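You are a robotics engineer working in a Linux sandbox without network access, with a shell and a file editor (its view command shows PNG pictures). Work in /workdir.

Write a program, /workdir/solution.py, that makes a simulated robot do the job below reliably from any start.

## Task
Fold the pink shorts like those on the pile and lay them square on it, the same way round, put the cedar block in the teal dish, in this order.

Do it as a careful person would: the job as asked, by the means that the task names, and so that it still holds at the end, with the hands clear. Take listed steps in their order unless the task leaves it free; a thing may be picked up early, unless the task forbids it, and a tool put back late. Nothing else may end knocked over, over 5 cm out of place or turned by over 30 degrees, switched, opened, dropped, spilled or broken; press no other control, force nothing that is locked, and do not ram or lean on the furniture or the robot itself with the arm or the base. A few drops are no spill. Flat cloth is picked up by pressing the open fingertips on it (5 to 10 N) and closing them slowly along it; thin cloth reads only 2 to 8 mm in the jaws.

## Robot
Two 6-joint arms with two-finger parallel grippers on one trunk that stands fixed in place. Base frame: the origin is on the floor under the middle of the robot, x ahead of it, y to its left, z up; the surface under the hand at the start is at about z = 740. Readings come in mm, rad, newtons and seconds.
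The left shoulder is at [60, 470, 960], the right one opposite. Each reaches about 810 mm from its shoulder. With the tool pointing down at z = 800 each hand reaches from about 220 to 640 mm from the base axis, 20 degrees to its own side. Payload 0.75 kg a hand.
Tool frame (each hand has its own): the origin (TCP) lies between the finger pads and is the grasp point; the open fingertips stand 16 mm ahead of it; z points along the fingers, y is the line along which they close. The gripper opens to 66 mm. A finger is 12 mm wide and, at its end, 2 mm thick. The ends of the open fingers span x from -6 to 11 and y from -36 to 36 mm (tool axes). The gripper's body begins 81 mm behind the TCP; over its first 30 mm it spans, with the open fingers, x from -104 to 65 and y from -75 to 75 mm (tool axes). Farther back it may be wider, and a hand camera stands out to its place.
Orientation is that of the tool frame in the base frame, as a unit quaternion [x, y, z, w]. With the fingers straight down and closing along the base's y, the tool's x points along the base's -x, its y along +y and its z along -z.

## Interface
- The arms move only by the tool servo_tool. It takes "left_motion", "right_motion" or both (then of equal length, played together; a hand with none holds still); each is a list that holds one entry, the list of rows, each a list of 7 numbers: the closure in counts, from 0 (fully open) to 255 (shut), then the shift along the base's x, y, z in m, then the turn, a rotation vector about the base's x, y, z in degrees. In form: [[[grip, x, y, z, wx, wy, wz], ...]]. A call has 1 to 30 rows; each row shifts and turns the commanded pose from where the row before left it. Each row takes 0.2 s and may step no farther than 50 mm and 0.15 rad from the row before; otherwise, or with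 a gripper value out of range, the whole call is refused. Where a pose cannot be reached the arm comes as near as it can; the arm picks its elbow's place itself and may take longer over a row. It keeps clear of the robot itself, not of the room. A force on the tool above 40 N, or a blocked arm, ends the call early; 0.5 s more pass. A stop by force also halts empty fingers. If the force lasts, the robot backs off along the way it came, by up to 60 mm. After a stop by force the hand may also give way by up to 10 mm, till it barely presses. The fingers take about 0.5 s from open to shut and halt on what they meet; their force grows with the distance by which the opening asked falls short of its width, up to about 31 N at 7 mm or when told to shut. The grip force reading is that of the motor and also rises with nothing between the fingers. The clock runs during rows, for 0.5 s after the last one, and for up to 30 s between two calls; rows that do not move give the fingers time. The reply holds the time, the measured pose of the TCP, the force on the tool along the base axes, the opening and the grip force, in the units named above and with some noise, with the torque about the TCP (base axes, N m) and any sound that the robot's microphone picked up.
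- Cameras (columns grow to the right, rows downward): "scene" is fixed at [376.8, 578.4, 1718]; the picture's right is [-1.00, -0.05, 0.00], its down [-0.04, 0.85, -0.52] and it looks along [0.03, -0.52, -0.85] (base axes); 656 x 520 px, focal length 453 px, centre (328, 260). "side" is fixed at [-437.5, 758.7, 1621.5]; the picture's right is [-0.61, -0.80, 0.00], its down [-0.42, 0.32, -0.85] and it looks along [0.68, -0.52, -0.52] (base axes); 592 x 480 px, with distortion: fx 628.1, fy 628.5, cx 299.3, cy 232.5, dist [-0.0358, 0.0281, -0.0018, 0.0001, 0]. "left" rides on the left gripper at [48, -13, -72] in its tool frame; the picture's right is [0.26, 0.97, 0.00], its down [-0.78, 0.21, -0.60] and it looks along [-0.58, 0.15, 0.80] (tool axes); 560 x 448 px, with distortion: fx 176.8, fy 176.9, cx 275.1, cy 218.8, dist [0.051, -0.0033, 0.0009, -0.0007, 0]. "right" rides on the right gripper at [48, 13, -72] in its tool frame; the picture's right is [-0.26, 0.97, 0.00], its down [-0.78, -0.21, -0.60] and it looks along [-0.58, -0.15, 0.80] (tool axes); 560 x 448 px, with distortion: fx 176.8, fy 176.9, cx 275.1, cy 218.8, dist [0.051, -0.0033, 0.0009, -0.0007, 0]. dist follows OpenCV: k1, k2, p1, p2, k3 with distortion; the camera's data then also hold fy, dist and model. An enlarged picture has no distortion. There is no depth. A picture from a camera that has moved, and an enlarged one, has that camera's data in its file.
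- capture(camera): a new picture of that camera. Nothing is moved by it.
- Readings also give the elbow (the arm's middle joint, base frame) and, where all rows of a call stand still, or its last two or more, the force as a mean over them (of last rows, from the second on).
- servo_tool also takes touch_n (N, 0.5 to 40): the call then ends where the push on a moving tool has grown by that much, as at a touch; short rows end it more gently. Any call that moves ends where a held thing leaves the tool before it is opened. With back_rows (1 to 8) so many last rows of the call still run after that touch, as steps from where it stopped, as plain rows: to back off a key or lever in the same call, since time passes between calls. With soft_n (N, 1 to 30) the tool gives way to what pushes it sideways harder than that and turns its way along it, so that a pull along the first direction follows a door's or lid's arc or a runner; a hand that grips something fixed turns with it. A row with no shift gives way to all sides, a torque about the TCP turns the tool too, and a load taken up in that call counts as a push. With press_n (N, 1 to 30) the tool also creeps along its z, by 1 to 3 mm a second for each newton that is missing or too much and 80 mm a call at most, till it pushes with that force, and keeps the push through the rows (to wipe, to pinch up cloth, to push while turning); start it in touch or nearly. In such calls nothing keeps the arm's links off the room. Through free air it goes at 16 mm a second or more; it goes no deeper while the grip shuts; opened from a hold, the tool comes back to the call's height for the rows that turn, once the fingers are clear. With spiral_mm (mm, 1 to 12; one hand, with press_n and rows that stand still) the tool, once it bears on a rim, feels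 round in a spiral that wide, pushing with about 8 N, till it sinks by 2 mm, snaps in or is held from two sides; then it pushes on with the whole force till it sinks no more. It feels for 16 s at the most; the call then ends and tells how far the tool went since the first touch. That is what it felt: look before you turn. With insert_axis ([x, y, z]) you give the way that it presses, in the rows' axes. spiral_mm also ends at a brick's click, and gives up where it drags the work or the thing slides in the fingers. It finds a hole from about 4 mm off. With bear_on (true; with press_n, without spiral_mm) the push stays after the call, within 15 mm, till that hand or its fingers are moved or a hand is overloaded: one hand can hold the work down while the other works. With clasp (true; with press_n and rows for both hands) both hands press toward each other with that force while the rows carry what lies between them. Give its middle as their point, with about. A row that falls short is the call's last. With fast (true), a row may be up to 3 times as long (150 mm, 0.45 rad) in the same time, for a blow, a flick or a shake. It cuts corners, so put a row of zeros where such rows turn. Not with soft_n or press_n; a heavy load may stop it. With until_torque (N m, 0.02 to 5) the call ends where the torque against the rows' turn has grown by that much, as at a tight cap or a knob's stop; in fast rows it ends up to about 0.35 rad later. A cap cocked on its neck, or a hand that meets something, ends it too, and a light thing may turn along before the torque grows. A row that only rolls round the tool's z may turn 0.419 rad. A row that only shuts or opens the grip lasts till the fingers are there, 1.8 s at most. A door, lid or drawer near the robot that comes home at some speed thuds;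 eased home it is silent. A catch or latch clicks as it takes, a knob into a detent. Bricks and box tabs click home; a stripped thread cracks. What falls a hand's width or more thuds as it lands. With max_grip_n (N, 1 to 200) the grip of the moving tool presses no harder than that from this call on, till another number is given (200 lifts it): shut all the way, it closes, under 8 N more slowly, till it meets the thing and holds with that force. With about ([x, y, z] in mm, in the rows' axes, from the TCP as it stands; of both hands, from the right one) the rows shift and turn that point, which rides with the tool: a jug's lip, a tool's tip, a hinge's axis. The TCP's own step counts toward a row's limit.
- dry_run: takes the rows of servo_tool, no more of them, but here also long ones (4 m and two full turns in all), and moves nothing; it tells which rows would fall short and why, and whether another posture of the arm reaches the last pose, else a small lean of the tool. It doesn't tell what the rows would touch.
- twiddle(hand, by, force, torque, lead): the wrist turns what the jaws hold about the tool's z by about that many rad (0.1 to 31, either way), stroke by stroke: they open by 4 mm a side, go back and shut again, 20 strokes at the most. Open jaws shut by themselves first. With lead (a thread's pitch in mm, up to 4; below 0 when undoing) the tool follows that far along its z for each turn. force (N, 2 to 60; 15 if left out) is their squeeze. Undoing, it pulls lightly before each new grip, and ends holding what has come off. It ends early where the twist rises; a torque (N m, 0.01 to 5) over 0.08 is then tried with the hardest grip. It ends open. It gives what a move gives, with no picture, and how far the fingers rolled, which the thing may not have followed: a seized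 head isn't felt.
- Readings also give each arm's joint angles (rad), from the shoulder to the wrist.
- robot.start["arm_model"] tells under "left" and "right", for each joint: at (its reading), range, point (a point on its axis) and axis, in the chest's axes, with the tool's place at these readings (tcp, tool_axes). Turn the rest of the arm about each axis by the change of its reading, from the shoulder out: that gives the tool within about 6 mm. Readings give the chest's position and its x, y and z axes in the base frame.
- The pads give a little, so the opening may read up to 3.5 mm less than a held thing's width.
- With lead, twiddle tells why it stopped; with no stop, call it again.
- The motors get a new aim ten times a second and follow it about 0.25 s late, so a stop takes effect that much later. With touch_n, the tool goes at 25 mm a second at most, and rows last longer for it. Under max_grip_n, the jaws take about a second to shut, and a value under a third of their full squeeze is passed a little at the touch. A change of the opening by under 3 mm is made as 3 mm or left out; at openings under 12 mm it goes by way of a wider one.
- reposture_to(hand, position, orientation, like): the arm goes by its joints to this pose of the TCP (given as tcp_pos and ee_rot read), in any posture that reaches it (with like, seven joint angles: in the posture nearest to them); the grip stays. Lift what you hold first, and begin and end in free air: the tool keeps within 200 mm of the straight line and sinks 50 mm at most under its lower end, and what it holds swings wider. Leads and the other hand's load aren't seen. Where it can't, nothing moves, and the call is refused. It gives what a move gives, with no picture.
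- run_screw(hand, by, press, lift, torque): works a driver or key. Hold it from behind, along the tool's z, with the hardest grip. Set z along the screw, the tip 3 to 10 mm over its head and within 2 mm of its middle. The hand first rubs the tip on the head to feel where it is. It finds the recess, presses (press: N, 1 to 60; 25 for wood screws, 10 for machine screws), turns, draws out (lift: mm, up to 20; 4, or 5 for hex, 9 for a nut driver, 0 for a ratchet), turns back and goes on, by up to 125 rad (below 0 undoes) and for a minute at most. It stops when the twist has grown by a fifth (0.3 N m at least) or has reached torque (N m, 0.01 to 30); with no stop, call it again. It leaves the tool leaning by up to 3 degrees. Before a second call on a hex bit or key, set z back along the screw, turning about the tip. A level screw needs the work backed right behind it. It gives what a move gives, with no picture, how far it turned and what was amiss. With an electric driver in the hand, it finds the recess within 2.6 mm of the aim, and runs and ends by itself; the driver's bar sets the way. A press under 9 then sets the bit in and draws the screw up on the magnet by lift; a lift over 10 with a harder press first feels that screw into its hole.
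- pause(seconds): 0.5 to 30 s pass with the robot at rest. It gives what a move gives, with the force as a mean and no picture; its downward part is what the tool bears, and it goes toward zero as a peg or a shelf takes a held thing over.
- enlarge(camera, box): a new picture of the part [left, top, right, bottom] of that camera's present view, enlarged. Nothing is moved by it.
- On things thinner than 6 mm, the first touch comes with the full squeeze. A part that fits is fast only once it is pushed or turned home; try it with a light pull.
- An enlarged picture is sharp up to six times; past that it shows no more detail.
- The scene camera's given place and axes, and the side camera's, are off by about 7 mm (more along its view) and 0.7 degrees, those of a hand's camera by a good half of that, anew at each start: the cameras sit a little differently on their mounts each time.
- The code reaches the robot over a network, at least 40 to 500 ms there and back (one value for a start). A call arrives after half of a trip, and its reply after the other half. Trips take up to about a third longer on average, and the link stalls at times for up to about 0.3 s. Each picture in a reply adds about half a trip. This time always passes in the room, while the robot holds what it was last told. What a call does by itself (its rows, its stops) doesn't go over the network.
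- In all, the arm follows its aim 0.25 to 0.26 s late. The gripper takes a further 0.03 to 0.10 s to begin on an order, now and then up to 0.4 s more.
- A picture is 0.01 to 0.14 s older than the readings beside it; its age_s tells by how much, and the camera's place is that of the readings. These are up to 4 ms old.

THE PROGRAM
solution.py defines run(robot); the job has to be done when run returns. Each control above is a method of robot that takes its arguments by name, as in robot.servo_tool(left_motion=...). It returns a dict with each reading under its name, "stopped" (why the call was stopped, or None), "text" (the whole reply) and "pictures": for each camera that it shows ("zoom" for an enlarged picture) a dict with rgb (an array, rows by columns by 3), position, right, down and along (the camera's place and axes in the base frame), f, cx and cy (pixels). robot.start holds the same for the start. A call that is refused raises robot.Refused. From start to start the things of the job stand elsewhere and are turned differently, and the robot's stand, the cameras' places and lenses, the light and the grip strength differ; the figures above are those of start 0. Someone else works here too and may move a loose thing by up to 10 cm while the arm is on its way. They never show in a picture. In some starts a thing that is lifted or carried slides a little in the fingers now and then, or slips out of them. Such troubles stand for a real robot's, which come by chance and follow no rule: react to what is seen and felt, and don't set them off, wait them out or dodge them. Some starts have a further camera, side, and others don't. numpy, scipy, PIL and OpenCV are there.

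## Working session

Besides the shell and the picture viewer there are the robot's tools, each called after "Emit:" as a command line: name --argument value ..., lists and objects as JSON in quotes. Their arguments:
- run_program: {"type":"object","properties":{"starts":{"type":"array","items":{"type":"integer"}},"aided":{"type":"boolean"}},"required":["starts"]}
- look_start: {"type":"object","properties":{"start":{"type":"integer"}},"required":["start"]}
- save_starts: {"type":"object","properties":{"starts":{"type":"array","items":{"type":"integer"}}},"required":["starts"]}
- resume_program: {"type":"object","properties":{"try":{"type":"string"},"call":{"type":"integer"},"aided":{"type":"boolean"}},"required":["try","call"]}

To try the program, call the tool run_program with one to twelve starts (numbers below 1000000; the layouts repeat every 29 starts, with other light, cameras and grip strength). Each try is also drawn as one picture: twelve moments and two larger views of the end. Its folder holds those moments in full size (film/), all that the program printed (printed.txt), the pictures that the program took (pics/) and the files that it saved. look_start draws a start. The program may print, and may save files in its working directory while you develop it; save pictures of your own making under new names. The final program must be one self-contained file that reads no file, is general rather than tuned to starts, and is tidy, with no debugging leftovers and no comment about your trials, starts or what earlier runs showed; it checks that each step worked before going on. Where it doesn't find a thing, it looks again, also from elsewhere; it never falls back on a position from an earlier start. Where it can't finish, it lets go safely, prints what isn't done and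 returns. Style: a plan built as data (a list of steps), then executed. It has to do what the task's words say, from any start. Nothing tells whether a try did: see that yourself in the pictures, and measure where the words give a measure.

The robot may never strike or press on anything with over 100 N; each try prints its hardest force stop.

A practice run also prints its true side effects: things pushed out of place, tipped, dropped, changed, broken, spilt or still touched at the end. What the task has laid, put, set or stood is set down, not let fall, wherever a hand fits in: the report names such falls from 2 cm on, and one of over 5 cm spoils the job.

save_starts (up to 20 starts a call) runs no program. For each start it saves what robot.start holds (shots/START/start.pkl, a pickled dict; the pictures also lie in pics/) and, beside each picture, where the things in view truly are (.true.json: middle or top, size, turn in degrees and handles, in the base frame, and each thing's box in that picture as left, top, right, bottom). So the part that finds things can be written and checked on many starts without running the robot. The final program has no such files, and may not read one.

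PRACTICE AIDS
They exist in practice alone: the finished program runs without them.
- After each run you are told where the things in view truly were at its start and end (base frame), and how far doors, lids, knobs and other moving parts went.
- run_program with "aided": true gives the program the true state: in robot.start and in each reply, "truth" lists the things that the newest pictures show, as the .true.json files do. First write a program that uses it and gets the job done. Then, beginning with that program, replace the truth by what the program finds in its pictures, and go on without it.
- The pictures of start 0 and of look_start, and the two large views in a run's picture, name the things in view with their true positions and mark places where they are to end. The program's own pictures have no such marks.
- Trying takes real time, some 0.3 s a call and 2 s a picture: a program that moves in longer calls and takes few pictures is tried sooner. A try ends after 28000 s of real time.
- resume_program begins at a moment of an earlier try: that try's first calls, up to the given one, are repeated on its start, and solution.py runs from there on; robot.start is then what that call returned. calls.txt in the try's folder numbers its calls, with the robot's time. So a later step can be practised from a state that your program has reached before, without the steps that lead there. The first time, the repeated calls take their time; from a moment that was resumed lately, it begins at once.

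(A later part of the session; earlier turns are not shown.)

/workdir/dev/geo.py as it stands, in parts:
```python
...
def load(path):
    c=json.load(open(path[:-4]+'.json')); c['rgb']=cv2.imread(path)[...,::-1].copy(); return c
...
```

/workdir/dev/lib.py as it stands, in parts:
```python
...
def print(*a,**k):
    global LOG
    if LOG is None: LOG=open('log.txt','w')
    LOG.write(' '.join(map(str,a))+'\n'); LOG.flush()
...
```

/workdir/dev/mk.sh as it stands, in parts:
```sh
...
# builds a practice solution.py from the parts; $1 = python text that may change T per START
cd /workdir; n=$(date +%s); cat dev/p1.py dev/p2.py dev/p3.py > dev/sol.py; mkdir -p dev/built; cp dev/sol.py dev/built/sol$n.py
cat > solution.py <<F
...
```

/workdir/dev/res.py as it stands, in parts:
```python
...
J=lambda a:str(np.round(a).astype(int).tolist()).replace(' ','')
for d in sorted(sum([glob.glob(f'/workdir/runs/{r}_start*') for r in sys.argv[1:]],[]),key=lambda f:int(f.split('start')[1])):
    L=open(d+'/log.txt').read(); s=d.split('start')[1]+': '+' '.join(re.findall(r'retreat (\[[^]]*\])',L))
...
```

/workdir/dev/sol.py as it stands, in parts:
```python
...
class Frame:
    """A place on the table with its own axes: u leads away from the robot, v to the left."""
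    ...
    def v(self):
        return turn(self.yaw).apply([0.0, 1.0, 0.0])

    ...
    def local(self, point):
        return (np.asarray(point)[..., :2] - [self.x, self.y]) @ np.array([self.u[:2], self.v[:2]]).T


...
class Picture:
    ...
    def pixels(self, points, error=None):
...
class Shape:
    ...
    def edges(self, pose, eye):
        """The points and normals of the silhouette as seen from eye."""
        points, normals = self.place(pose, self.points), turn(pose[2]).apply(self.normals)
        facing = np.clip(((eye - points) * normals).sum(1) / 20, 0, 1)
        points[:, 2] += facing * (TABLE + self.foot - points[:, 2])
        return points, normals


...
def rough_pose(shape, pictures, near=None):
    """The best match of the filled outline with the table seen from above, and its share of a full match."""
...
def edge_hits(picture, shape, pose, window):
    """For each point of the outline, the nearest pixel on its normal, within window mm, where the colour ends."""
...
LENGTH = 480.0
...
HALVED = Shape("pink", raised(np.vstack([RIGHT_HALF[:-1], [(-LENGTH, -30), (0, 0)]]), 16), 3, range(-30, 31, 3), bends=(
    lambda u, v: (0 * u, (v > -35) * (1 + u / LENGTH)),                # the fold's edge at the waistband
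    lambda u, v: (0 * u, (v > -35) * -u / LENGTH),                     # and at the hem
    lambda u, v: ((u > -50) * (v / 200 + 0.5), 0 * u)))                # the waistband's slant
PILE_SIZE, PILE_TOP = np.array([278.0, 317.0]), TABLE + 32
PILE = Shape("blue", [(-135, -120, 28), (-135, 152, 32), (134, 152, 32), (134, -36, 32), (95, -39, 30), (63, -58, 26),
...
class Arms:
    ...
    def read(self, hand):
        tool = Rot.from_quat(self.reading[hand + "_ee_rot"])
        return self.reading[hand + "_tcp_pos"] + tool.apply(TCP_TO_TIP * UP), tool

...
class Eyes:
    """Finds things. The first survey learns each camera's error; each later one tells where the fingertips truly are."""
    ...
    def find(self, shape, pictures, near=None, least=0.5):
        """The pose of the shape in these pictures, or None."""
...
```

View /workdir/dev/v.png

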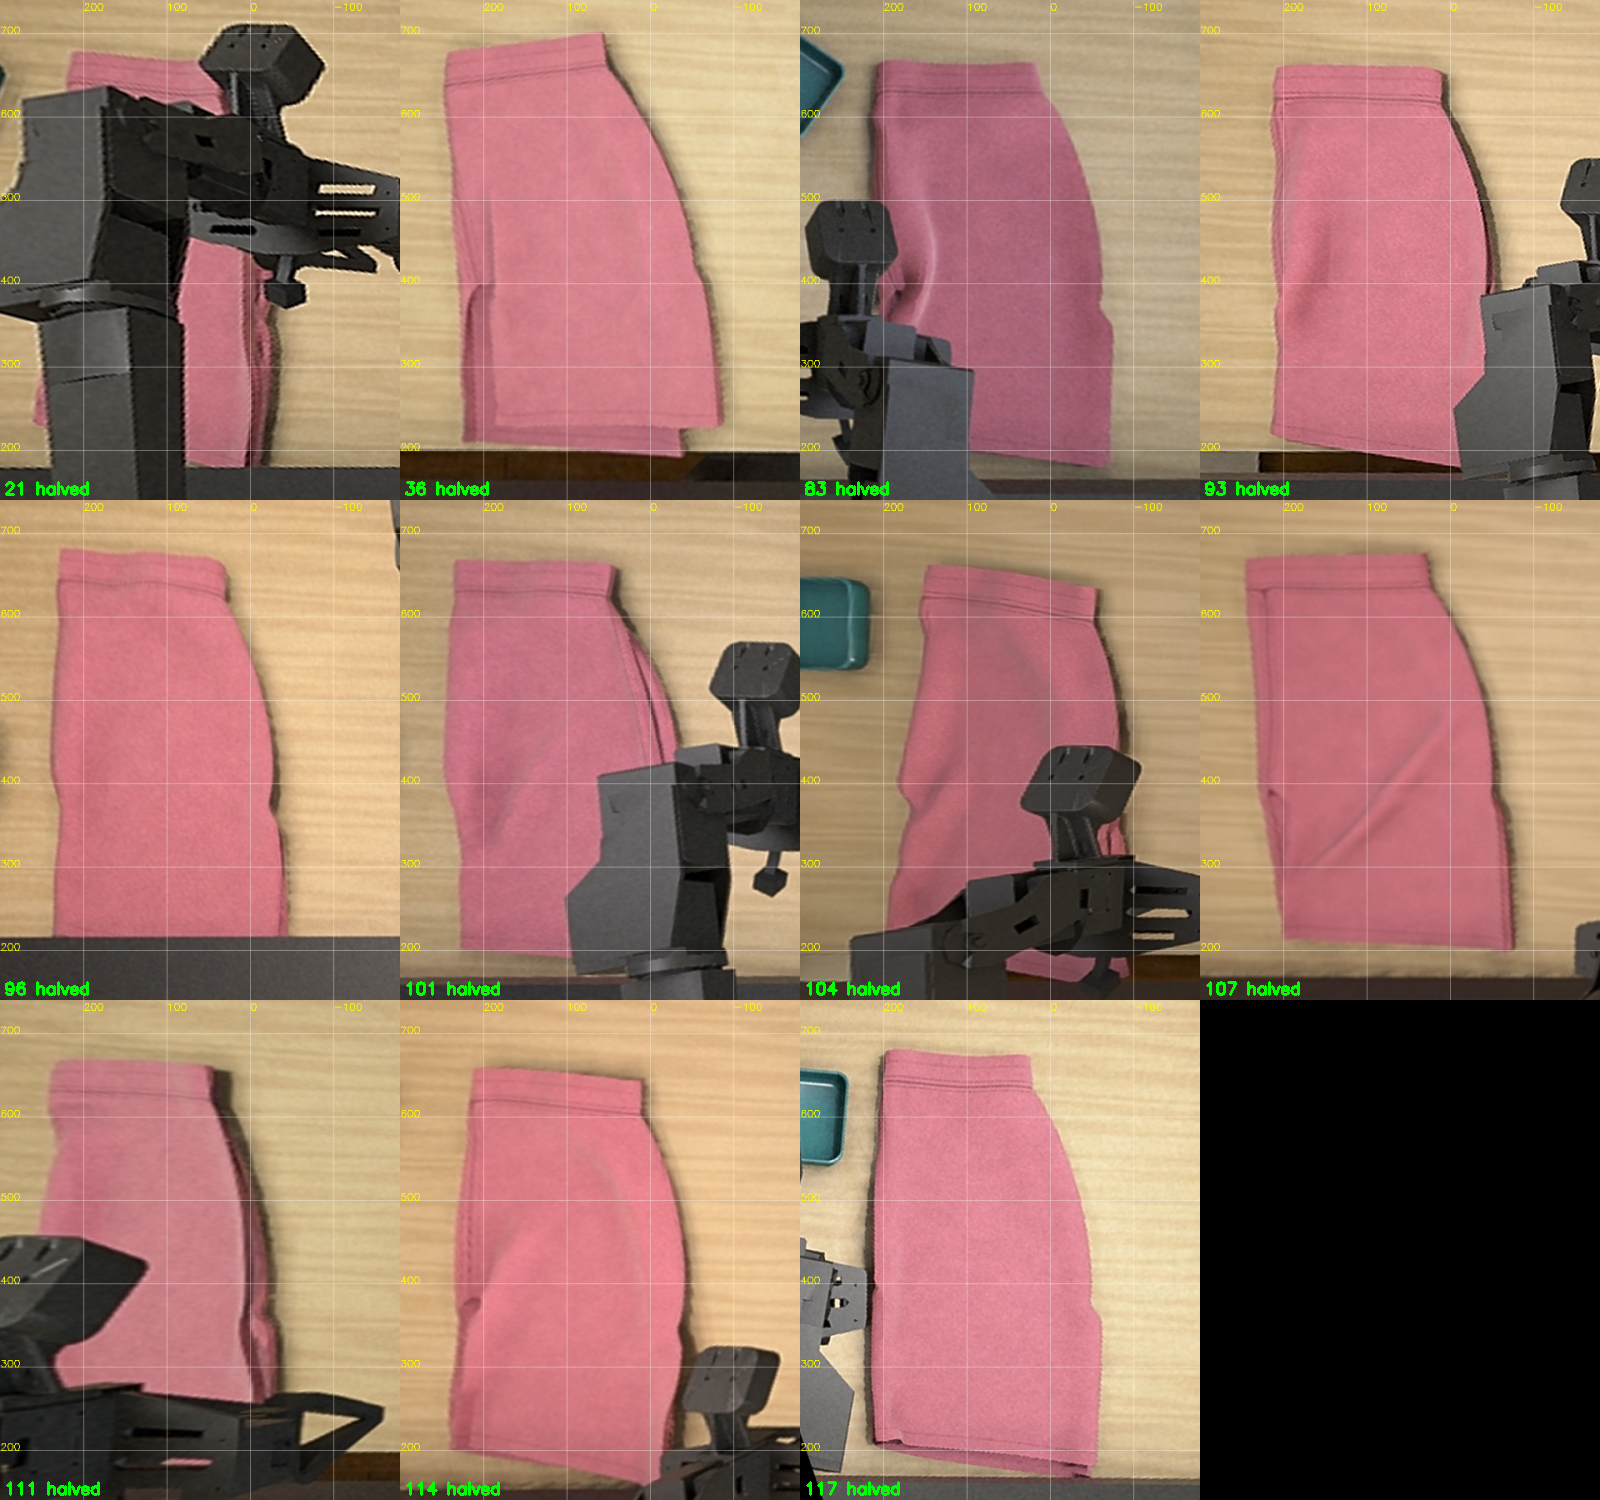

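```bash
cd /workdir && cat dev/refit.py; echo ----; cat dev/refv.py; echo ----; cat dev/refsum.py; cat dev/geo.py | head -30; grep -E 'FIND HALVED|SNAP halved' runs/032_start*/log.txt | sed 's/runs.032_start//; s/.log.txt//'
```

```text
"""refit.py: redo calibration and all finds of runs with the present code; stores to refit.pkl"""
import sys,glob,json,re,numpy as np,pickle
sys.path.insert(0,'/workdir/dev')
import sol; from sol import *; from geo import load
from multiprocessing import Pool
def allfinds(d):
    L=open(d+'/log.txt').read().split('\n'); st=json.load(open(d+'/state.json'))
    caps=[int(l.split()[0]) for l in open(d+'/calls.txt') if 'capture' in l or 'enlarge' in l]; al=[f for f in sorted(glob.glob(f'{d}/pics/*.png')) if '/000_' not in f]; files=dict(zip(caps,al))
    out=[]; n=0; step=''
    for l in L:
        if l[:1].isdigit(): n=int(l.split()[0])
        elif l.startswith('STEP'): step=l.split()[1]
        elif l.startswith(' SNAP'): n=int(l.split()[2])
        elif l.startswith(' n: off'): n+=len([c for c in('scene','side') if c in st['errors']])
        elif l.startswith(' FIND'):
            hands=re.findall(r' ([lr])(\[[^]]*\])off',l); k=len(hands)+sum(c in st['errors'] for c in('scene','side'))
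            if not out: n+=k+1
            F=[files[i] for i in range(n+1,n+k+1) if i in files]; n+=k
            w=l.split(); pose=np.array(json.loads(w[2])); tr=pose[:3]-json.loads(w[3][3:]) if w[3].startswith('err') else None
            out.append((step,w[1],pose,tr,F))
    return al[:2+len([c for c in('scene','side') if c in st['errors']])],out
def pic(f,errors):
    cam=f[:-4].split('_')[-1]; c=load(f); piv=np.array(c['position'])+100.2*np.array(c['along'])-12.7*np.array(c['down']) if cam in HANDS else None
    P=Picture(cam,c,errors.get(cam,np.zeros(6)),piv); P.rgb=c['rgb']; return P
class A:
    skew={}; offset={}
def work(d):
    cal,F=allfinds(d); L=open(d+'/log.txt').read()
    E=Eyes.__new__(Eyes); E.arms=A(); E.errors={}; E.look=lambda h:[pic(f,{}) for f in cal]
    pose=E.calibrate(SHORTS); m=re.search(r'CAL (\S+) (\S+)',L); neck=np.array(json.loads(m[1]))[:2]-json.loads(m[2])
    out=[dict(d=d,step='cal',name='SHORTS',pose=pose,err=np.r_[pose[:2]-neck,0],old=np.r_[json.loads(m[2]),0],e=dict(E.errors))]
    for step,name,old,tr,fs in F:
        if WANT and name not in WANT: continue
        P=[pic(f,E.errors) for f in fs]; sh=[0]
        sol.note=lambda k,*a: sh.__setitem__(0,(a[1],a[3])) if k=='find' else 0
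        E.find(getattr(sol,name),P,near=(*old[:2],130)); pose,share=sh[0]
        w=lambda e:np.r_[e[:2],(e[2]+45)%90-45]
        out.append(dict(d=d,step=step,name=name,pose=pose,oldpose=old,err=None if tr is None else w(pose[:3]-tr),old=None if tr is None else w(old[:3]-tr),share=share,e={p.camera:p.error for p in P},fs=fs))
    return out
WANT=[]
if __name__=='__main__':
    WANT=sys.argv[2].split(',') if sys.argv[2:] else []
    R=sum(Pool(2).map(work,sorted(glob.glob(f'/workdir/runs/{sys.argv[1]}_start*'))),[]); pickle.dump(R,open('/workdir/dev/refit.pkl','wb'))
----
"""refv.py step name cams cols W starts"""
import pickle,sys,cv2,numpy as np
sys.path.insert(0,'/workdir/dev')
import sol; from refit import pic
R=pickle.load(open('/workdir/dev/refit.pkl','rb')); steps,name,cams,cols,W=sys.argv[1:6]; cols,W=int(cols),int(W); shape=getattr(sol,name); ims=[]
for s in sys.argv[6:]:
  c=None
  for sc in cams.split(','):
    k,cam=sc.split(':'); r=[r for r in R if r['d'].endswith('start'+s) and r['name']==name and r['step'] in steps.split(',')][int(k)]
    f=[f for f in r['fs'] if f.endswith(cam+'.png')]
    if not f: ims.append(np.zeros((W,W,3),np.uint8)); continue
    p=pic(f[0],r['e']); pts=shape.place(r['pose'],shape.corners)
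    if c is None: c=(pts.min(0)+pts.max(0))/2; h=max(np.ptp(pts[:,:2],axis=0).max()/2*1.25,90); k_=2*h/W
    U,V=np.meshgrid(c[0]+h-k_*np.arange(W),c[1]+h-k_*np.arange(W),indexing='ij'); uv=p.pixels(sol.Frame(0,0,0).at(U,V,shape.top-4)).astype(np.float32)
    im=cv2.remap(p.rgb,uv[...,0],uv[...,1],cv2.INTER_CUBIC)
    cv2.polylines(im,[np.round(np.c_[c[1]+h-pts[:,1],c[0]+h-pts[:,0]]/k_).astype(np.int32)],True,(0,255,0),1)
    cv2.putText(im,f'{s} {sc}',(4,W-6),0,0.55,(0,255,0),2); ims.append(im)
cv2.imwrite('/workdir/dev/v.png',np.vstack([np.hstack(ims[i:i+cols]) for i in range(0,len(ims),cols)])[...,::-1])
----
import pickle,numpy as np,sys,collections
np.set_printoptions(suppress=True,precision=1,linewidth=200)
R=pickle.load(open('/workdir/dev/refit.pkl','rb')); G=collections.defaultdict(list); cal={r['d']:r for r in R if r['step']=='cal'}
for r in R: G[r['step'],r['name']].append(r)
for k,g in G.items():
    s=f'{k[0]:15}{k[1]:7}{len(g):3} '
    t=[r for r in g if r['err'] is not None]
    if t:
        E=np.array([r['err'] for r in t]); O=np.array([r['old'] for r in t]); s+=f'err {E.mean(0)}±{E.std(0)} old {O.mean(0)}±{O.std(0)}'
    for h in('left','right'):
        D=np.array([r['e'][h]-(cal[r['d']]['e'][h] if k[0]!='cal' else 0) for r in g if h in r['e']])
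        if len(D): s+=f'\n{"":26}{h[0]} {D.mean(0)}±{D.std(0)}'
    print(s)
for d in cal:
    H=[r for r in R if r['d']==d and r['name']=='HALVED']
    if len(H)>1: print(d[-11:],'new',H[-1]['pose']-H[0]['pose'],round(H[-1]['share'],2),'old',H[-1]['oldpose']-H[0]['oldpose'])
import numpy as np, cv2, pickle, json, glob
def project(cam, P):
    P=np.asarray(P,float); d=P-np.asarray(cam['position'])
    x=d@np.asarray(cam['right']); y=d@np.asarray(cam['down']); z=d@np.asarray(cam['along'])
    z=np.where(z<1,np.nan,z)
    x=x/z; y=y/z
    if 'dist' in cam:
        k1,k2,p1,p2,k3=cam['dist']; r2=x*x+y*y
        r2=np.where(r2>5,np.nan,r2)
        g=1+k1*r2+k2*r2**2+k3*r2**3
        x,y=x*g+2*p1*x*y+p2*(r2+2*x*x), y*g+p1*(r2+2*y*y)+2*p2*x*y
    return np.stack([cam['f']*x+cam['cx'], cam.get('fy',cam['f'])*y+cam['cy']],-1)
def top(cam, z=742, x=(100,900), y=(-800,600), s=1.5):
    xs=np.arange(x[1],x[0],-s); ys=np.arange(y[1],y[0],-s)
    X,Y=np.meshgrid(xs,ys,indexing='ij')
    uv=np.nan_to_num(project(cam,np.stack([X,Y,np.full_like(X,z)],-1)),nan=-10).astype(np.float32)
    return cv2.remap(cam['rgb'],uv[...,0],uv[...,1],cv2.INTER_LINEAR)
def grid(im,x=(100,900), y=(-800,600), s=1.5, step=100):
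    im=im.copy()
    for X in range(int(np.floor(x[0]/step))*step+step,x[1],step):
        r=int((x[1]-X)/s); im[r]=im[r]*0.6+100; cv2.putText(im,str(X),(0,r),0,0.4,(255,255,0),1)
    for Y in range(int(np.floor(y[0]/step))*step+step,y[1],step):
        c=int((y[1]-Y)/s); im[:,c]=im[:,c]*0.6+100; cv2.putText(im,str(Y),(c,12),0,0.4,(255,255,0),1)
    return im
def load(path):
    c=json.load(open(path[:-4]+'.json')); c['rgb']=cv2.imread(path)[...,::-1].copy(); return c
def truth(i):
    th={}
    for f in glob.glob(f'/workdir/shots/{i}/pics/*.true.json'):
        for t in json.load(open(f))['things']: th.setdefault(t['name'],{}).update(t)
101: FIND HALVED [665.1,244.7,-0.2,-12.1,-2.0,0.8]  0.89 0.9
101: SNAP halved 54 [[187,-32,756],[203,-60,741],[578,101,742],[665,41,754]] [669,230,746] 776.0
101: FIND HALVED [664.3,244.6,0.0,-10.3,-0.8,0.5]  0.9 0.89
104: FIND HALVED [669.3,140.9,-10.9,0.6,-13.8,-6.5]  0.83 0.75
104: SNAP halved 55 [[155,-68,748],[175,-70,723],[582,69,741],[640,-57,750]] [666,137,755] 775.0
104: FIND HALVED [669.9,142.2,-11.1,-0.7,-18.5,-7.9]  0.8 0.69
107: FIND HALVED [694.6,225.6,-2.2,21.3,-9.6,30.7]  0.88 0.88
107: SNAP halved 57 [[200,-72,754],[221,-63,741],[628,126,742],[675,28,750]] [668,219,753] 765.0
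107: FIND HALVED [697.7,224.8,-3.2,22.5,-17.8,29.1]  0.87 0.83
111: FIND HALVED [674.7,239.7,-5.8,-17.0,-15.0,-13.5]  0.85 0.78
111: SNAP halved 56 [[175,-18,756],[181,-23,734],[659,48,742],[659,34,764]] [663,225,750] 779.0
111: FIND HALVED [674.0,240.1,-5.5,-16.8,-12.7,-13.0]  0.83 0.77
114: FIND HALVED [664.3,209.6,-6.8,1.3,1.2,-8.2]  0.85 0.75
114: SNAP halved 54 [[167,-29,767],[173,-20,741],[587,102,742],[655,7,749]] [670,201,755] 770.0
114: FIND HALVED [665.8,209.6,-7.9,1.7,-7.0,-11.0]  0.86 0.73
117: FIND HALVED [681.7,204.7,-7.2,-5.6,-12.0,-3.8]  0.89 0.7
117: SNAP halved 57 [[189,-46,763],[173,-35,742],[603,87,741],[673,29,753]] [678,184,741] 767.0
117: FIND HALVED [682.0,202.7,-7.4,-2.6,-14.5,-5.3]  0.89 0.61
21: FIND HALVED [702.9,216.0,-10.0,-13.2,-21.5,16.9]  0.85 0.75
21: SNAP halved 54 [[169,-11,762],[170,-8,742],[649,23,741],[657,14,769]] [675,205,749] 778.0
21: FIND HALVED [703.8,220.6,-10.1,-17.9,-27.3,14.6]  0.85 0.75
36: FIND HALVED [685.5,242.6,1.4,-1.5,13.1,-19.9]  0.88 0.86
36: SNAP halved 57 [[235,-94,755],[195,-47,741],[660,46,741],[703,51,753]] [673,237,745] 768.0
36: FIND HALVED [685.9,242.2,1.3,-0.9,12.8,-20.3]  0.88 0.85
83: FIND HALVED [693.1,202.3,-5.9,9.2,-15.3,33.8]  0.88 0.85
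83: SNAP halved 57 [[188,-50,759],[190,-53,742],[641,69,741],[664,24,751]] [669,210,742] 778.0
83: FIND HALVED [696.7,207.1,-6.8,4.8,-28.1,33.0]  0.88 0.83
93: FIND HALVED [667.2,210.1,-4.5,-2.6,-11.7,-11.9]  0.85 0.74
93: SNAP halved 55 [[178,-51,756],[188,-55,739],[653,35,741],[656,12,750]] [655,204,756] 782.0
93: FIND HALVED [667.4,210.1,-4.7,-2.0,-13.1,-12.5]  0.84 0.75
96: FIND HALVED [684.5,228.1,-5.9,1.9,-15.0,-6.8]  0.88 0.92
96: SNAP halved 57 [[174,-35,747],[190,-32,741],[588,109,742],[660,25,749]] [674,216,757] 770.0
96: FIND HALVED [684.8,227.9,-6.0,1.8,-15.0,-8.0]  0.87 0.91
```

```bash
cd /workdir && cat > dev/hv.py <<'F'
"""hv.py RUN starts: overlay of the last HALVED fit in the fixed cameras"""
import sys,glob,json,re,numpy as np,cv2
sys.path.insert(0,'/workdir/dev')
import sol; from sol import *; from refit import pic
def halved(d):
    L=open(d+'/log.txt').read().split('\n'); st=json.load(open(d+'/state.json'))
    caps=[int(l.split()[0]) for l in open(d+'/calls.txt') if 'capture' in l]; al=[f for f in sorted(glob.glob(f'{d}/pics/*.png')) if '/000_' not in f]; files=dict(zip(caps,al))
    out=[]
    for i,l in enumerate(L):
        if l.startswith(' FIND HALVED'):
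            n=int(L[i-1].split()[0]); out.append(([files[n+1],files[n+2]],np.array(json.loads(l.split()[2]))))
    p=[l for l in L if l.startswith(' SNAP halved')][0].split(); T=np.array(json.loads(p[3])+[json.loads(p[4])],float)
    return out,{k:np.array(v) for k,v in st['errors'].items()},T
if __name__=='__main__':
  ims=[]
  for s in sys.argv[2:]:
    F,E,T=halved(f'/workdir/runs/{sys.argv[1]}_start{s}'); fs,pose=F[-1]
    P=[pic(f,E) for f in fs]; E_=Eyes.__new__(Eyes); r,_=rough_pose(HALVED,P); new=E_.find(HALVED,P,least=0); print(s,r,new.round(1),pose)
    for p in P:
        pts=HALVED.edges(new,p.place)[0]; px=p.pixels(pts); lo=np.maximum(px.min(0)-25,0).astype(int); hi=(px.max(0)+25).astype(int); k=520/max(hi-lo)
        im=cv2.resize(p.rgb[lo[1]:hi[1],lo[0]:hi[0]],None,fx=k,fy=k,interpolation=cv2.INTER_CUBIC)
        f,h,_,_=edge_hits(p,HALVED,new,8)
        for q in (px-lo+.5)*k: cv2.circle(im,tuple(q.astype(int).tolist()),1,(0,255,0),-1)
        for q in (h-lo+.5)*k: cv2.circle(im,tuple(q.astype(int).tolist()),1,(0,0,255),-1)
        for q in (p.pixels(T)-lo+.5)*k: cv2.circle(im,tuple(q.astype(int).tolist()),3,(255,255,0),-1)
        o=np.zeros((525,525,3),np.uint8); o[:im.shape[0],:im.shape[1]]=im; cv2.putText(o,s+' '+p.camera,(4,515),0,.6,(0,255,0),2); ims.append(o)
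  cv2.imwrite('/workdir/dev/v.png',np.vstack([np.hstack(ims[i::2]) for i in (0,1)])[...,::-1])
F
python3 dev/hv.py 032 107 83 21
```

```text
107 [685. 235.   0.   0.   0.   0.] [697.7 224.8  -3.2  22.5 -17.8  29.1] [697.7 224.8  -3.2  22.5 -17.8  29.1]
83 [680. 210.  -3.   0.   0.   0.] [696.7 207.1  -6.8   4.8 -28.1  33. ] [696.7 207.1  -6.8   4.8 -28.1  33. ]
21 [700. 205.  -9.   0.   0.   0.] [703.8 220.6 -10.1 -17.9 -27.3  14.6] [703.8 220.6 -10.1 -17.9 -27.3  14.6]
```

View /workdir/dev/v.png

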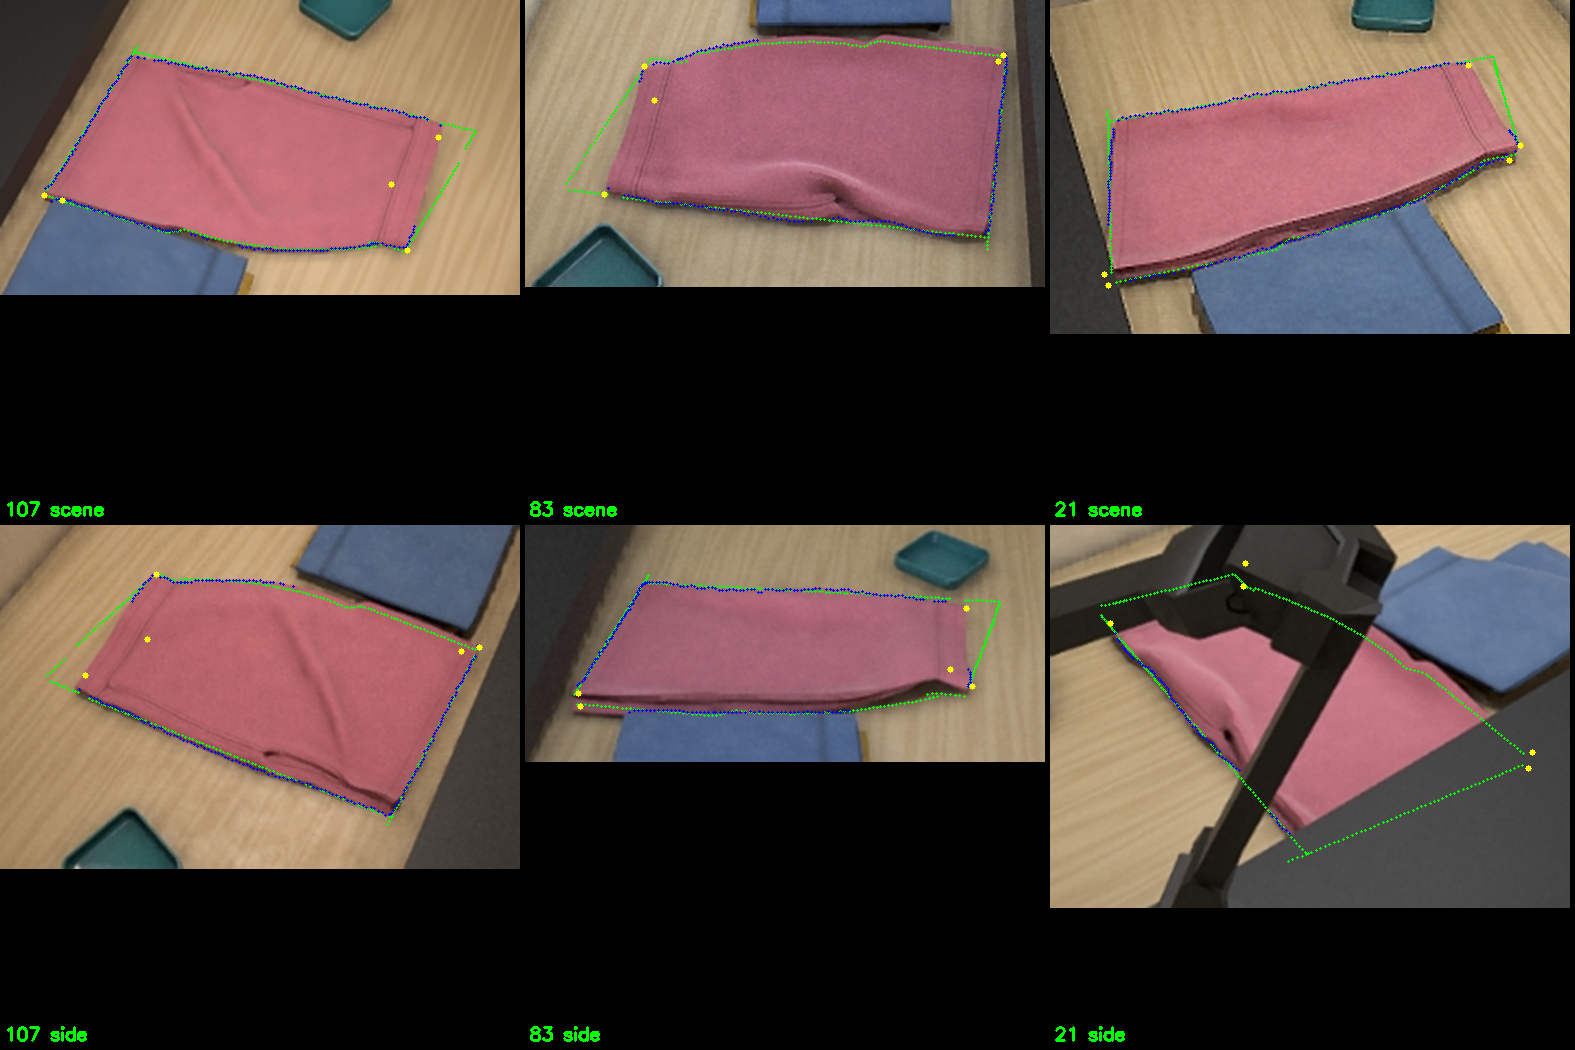

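```bash
cd /workdir && cp dev/p2.py dev/p2_032.py && cp dev/p3.py dev/p3_032.py && python3 - <<'F'
s=open('dev/p2.py').read()
old="""    lambda u, v: ((u > -50) * (v / 200 + 0.5), 0 * u)))                # the waistband's slant
"""
new="""    lambda u, v: ((u / LENGTH + 0.5) * (1 + v / 250), 0 * u),          # the length along the fold
    lambda u, v: ((u / LENGTH + 0.5) * -v / 250, 0 * u)))              # and along the side seam
"""
assert old in s; open('dev/p2.py','w').write(s.replace(old,new))
F
cat dev/p1.py dev/p2.py dev/p3.py > dev/sol.py
cat > dev/hfit.py <<'F'
import sys,glob,numpy as np
sys.path.insert(0,'/workdir/dev')
import sol; from sol import *; from hv import halved; from refit import pic
from multiprocessing import Pool
np.set_printoptions(suppress=True,linewidth=200)
def work(d):
    try: F,E,T=halved(d)
    except Exception: return
    if not F or not all(f.endswith(('scene.png','side.png')) for f in F[-1][0]): return
    o=[]
    for cams in ((0,1),(0,)):
        fs,old=F[-1]; P=[pic(fs[i],E) for i in cams]; sh=[0]; sol.note=lambda k,*a: sh.__setitem__(0,a[3]); new=Eyes.__new__(Eyes).find(HALVED,P,least=0)
        q=Frame(*new[:3]).local(T[[4,3,0]]).ravel(); o.append((new,sh[0],q))
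    return d,old,Frame(*old[:3]).local(T[[4,3,0]]).ravel(),o
R=[r for r in Pool(2).map(work,sorted(sum([glob.glob(f'/workdir/runs/{r}_start*') for r in sys.argv[1:]],[]))) if r]
for d,old,qo,o in R: print(d[-12:].ljust(13),o[0][0].round().astype(int),round(o[0][1],2),'S,W,H',o[0][2].round().astype(int),'old',qo.round().astype(int),'scene only',(o[1][0]-o[0][0])[:3].round(1),round(o[1][1],2))
for A in ([r[2] for r in R],[r[3][0][2] for r in R],[r[3][1][2] for r in R]): print(np.mean(A,0).round(1),np.std(A,0).round(1))
F
python3 dev/hfit.py 027 032
```

```text
/027_start19  [683 207  -7 -17 -12 -28  -1] 0.87 S,W,H [ -25  -12   -8 -196 -487 -300] old [ -17  -11    0 -195 -478 -300] scene only [-0.4  5.5  0.3] 0.73
s/027_start3  [687 228  -6   0 -16 -23   0] 0.81 S,W,H [  -5   -7    4 -204 -476 -308] old [   3   -9    9 -205 -472 -304] scene only [ -1.  -14.4  -0.3] 0.84
/027_start60  [682 225  -7 -13 -21 -21   5] 0.85 S,W,H [  -4  -29    8 -202 -473 -304] old [   1  -33   10 -206 -472 -302] scene only [0.2 6.2 0.5] 0.8
/027_start71  [683 237  -3  -4 -16 -27  -4] 0.93 S,W,H [ -13   -3    1 -198 -476 -305] old [ -24    6   -4 -189 -478 -310] scene only [-0.7  1.8  0.3] 0.86
/027_start73  [680 182  -7 -15 -17 -32  -6] 0.89 S,W,H [ -22  -15   -6 -203 -482 -310] old [ -11  -12    4 -201 -472 -307] scene only [-1.9  1.   0.8] 0.71
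/027_start80  [685 221  -1   2  12 -26   5] 0.87 S,W,H [  -9    2    2 -191 -477 -287] old [  -1    2    7 -190 -472 -281] scene only [ 0.3 -6.  -2.8] 0.68
/027_start83  [683 220  -4 -11 -16 -29  -4] 0.88 S,W,H [ -11   -8   -3 -197 -475 -302] old [ -26    0   -8 -190 -475 -317] scene only [-0.4 -9.9 -0.5] 0.74
/027_start89  [687 222 -10 -25  -5 -21  -7] 0.84 S,W,H [  -6  -22   -2 -200 -484 -297] old [   3  -25    3 -204 -480 -290] scene only [ 0.4 -2.5 -0.4] 0.72
/027_start93  [679 205  -5   2 -16 -40  -5] 0.84 S,W,H [ -20   -8   -7 -197 -480 -302] old [  -6   -8    5 -197 -468 -299] scene only [ 0.4 -1.1 -0.1] 0.74
/027_start96  [680 242  -1  -4 -10 -17  -4] 0.96 S,W,H [  -8  -13   -3 -208 -473 -311] old [ -10  -13   -4 -209 -475 -312] scene only [-5.7 -1.7 -0.6] 0.65
/027_start99  [685 235  -5  -8 -15 -26  -3] 0.89 S,W,H [ -10  -14    5 -185 -472 -300] old [ -16  -14    1 -185 -476 -303] scene only [ 0.2 -1.7 -0.1] 0.63
032_start101  [672 241  -2  -7 -11 -21   0] 0.98 S,W,H [  -3  -11   -1 -200 -477 -287] old [   5  -15    1 -204 -477 -277] scene only [ 1.7  1.6 -0.4] 0.83
032_start104  [679 143 -11  -3 -18 -25  -9] 0.82 S,W,H [ -12   -8    0 -204 -474 -307] old [  -3   -6    9 -201 -465 -305] scene only [ 0.6 -1.4  0.1] 0.69
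032_start107  [683 229   0  16   3 -28  -4] 0.92 S,W,H [ -15  -10   -7 -201 -482 -303] old [ -29   -7  -12 -198 -480 -324] scene only [ 9.1 -7.2 -3.1] 0.91
032_start111  [682 243  -5 -21 -12 -29  -1] 0.83 S,W,H [ -18  -20   -5 -210 -482 -305] old [ -10  -16    5 -207 -472 -305] scene only [ 3.1 15.5 -0.7] 0.58
032_start114  [674 210  -8   0  -4 -26  -4] 0.84 S,W,H [  -2   -9    8 -204 -471 -303] old [   5   -8   17 -202 -461 -305] scene only [ 4.2 -0.5 -1.2] 0.82
032_start117  [683 208  -7  -8 -13  -6  11] 0.6 S,W,H [  -2  -24   11 -179 -461 -309] old [  -2  -19   13 -173 -457 -310] scene only [-0.1  0.1  0. ] 0.6
/032_start21  [697 219 -10 -17 -24 -36  -4] 0.9 S,W,H [ -19  -18   -3 -209 -479 -319] old [ -26  -20  -10 -212 -486 -322] scene only [0.1 0.8 0. ] 0.9
/032_start36  [682 249   2  -8  14 -17  32] 0.94 S,W,H [ -10  -11   13 -198 -461 -325] old [ -13   -5   13 -192 -458 -326] scene only [14.   2.7  0.2] 0.81
/032_start83  [681 219  -4  -8 -14 -32  -8] 0.9 S,W,H [ -11  -10   -4 -196 -473 -302] old [ -28    0  -11 -186 -475 -316] scene only [  0.6 -18.6  -1.5] 0.74
/032_start93  [679 212  -5  -5 -14 -38  -3] 0.89 S,W,H [ -24  -10   -7 -201 -478 -304] old [ -12   -7    5 -198 -466 -300] scene only [ 0.3 -2.  -0.1] 0.81
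/032_start96  [685 228  -6   1 -15 -20   0] 0.93 S,W,H [ -10  -13   -4 -205 -481 -315] old [  -9  -13   -3 -204 -481 -315] scene only [-5.7 -1.9  0.2] 0.73
[ -10.2  -10.7    2.2 -197.6 -472.6 -305.9] [10.9  8.9  8.   9.1  7.3 12.1]
[ -11.7  -12.4   -0.4 -199.5 -476.2 -304.7] [6.8 6.7 6.  7.2 6.3 8.5]
[ -12.7  -11.     0.  -198.  -474.9 -306.8] [ 7.6 11.5  5.6 11.   6.5  9.5]
```

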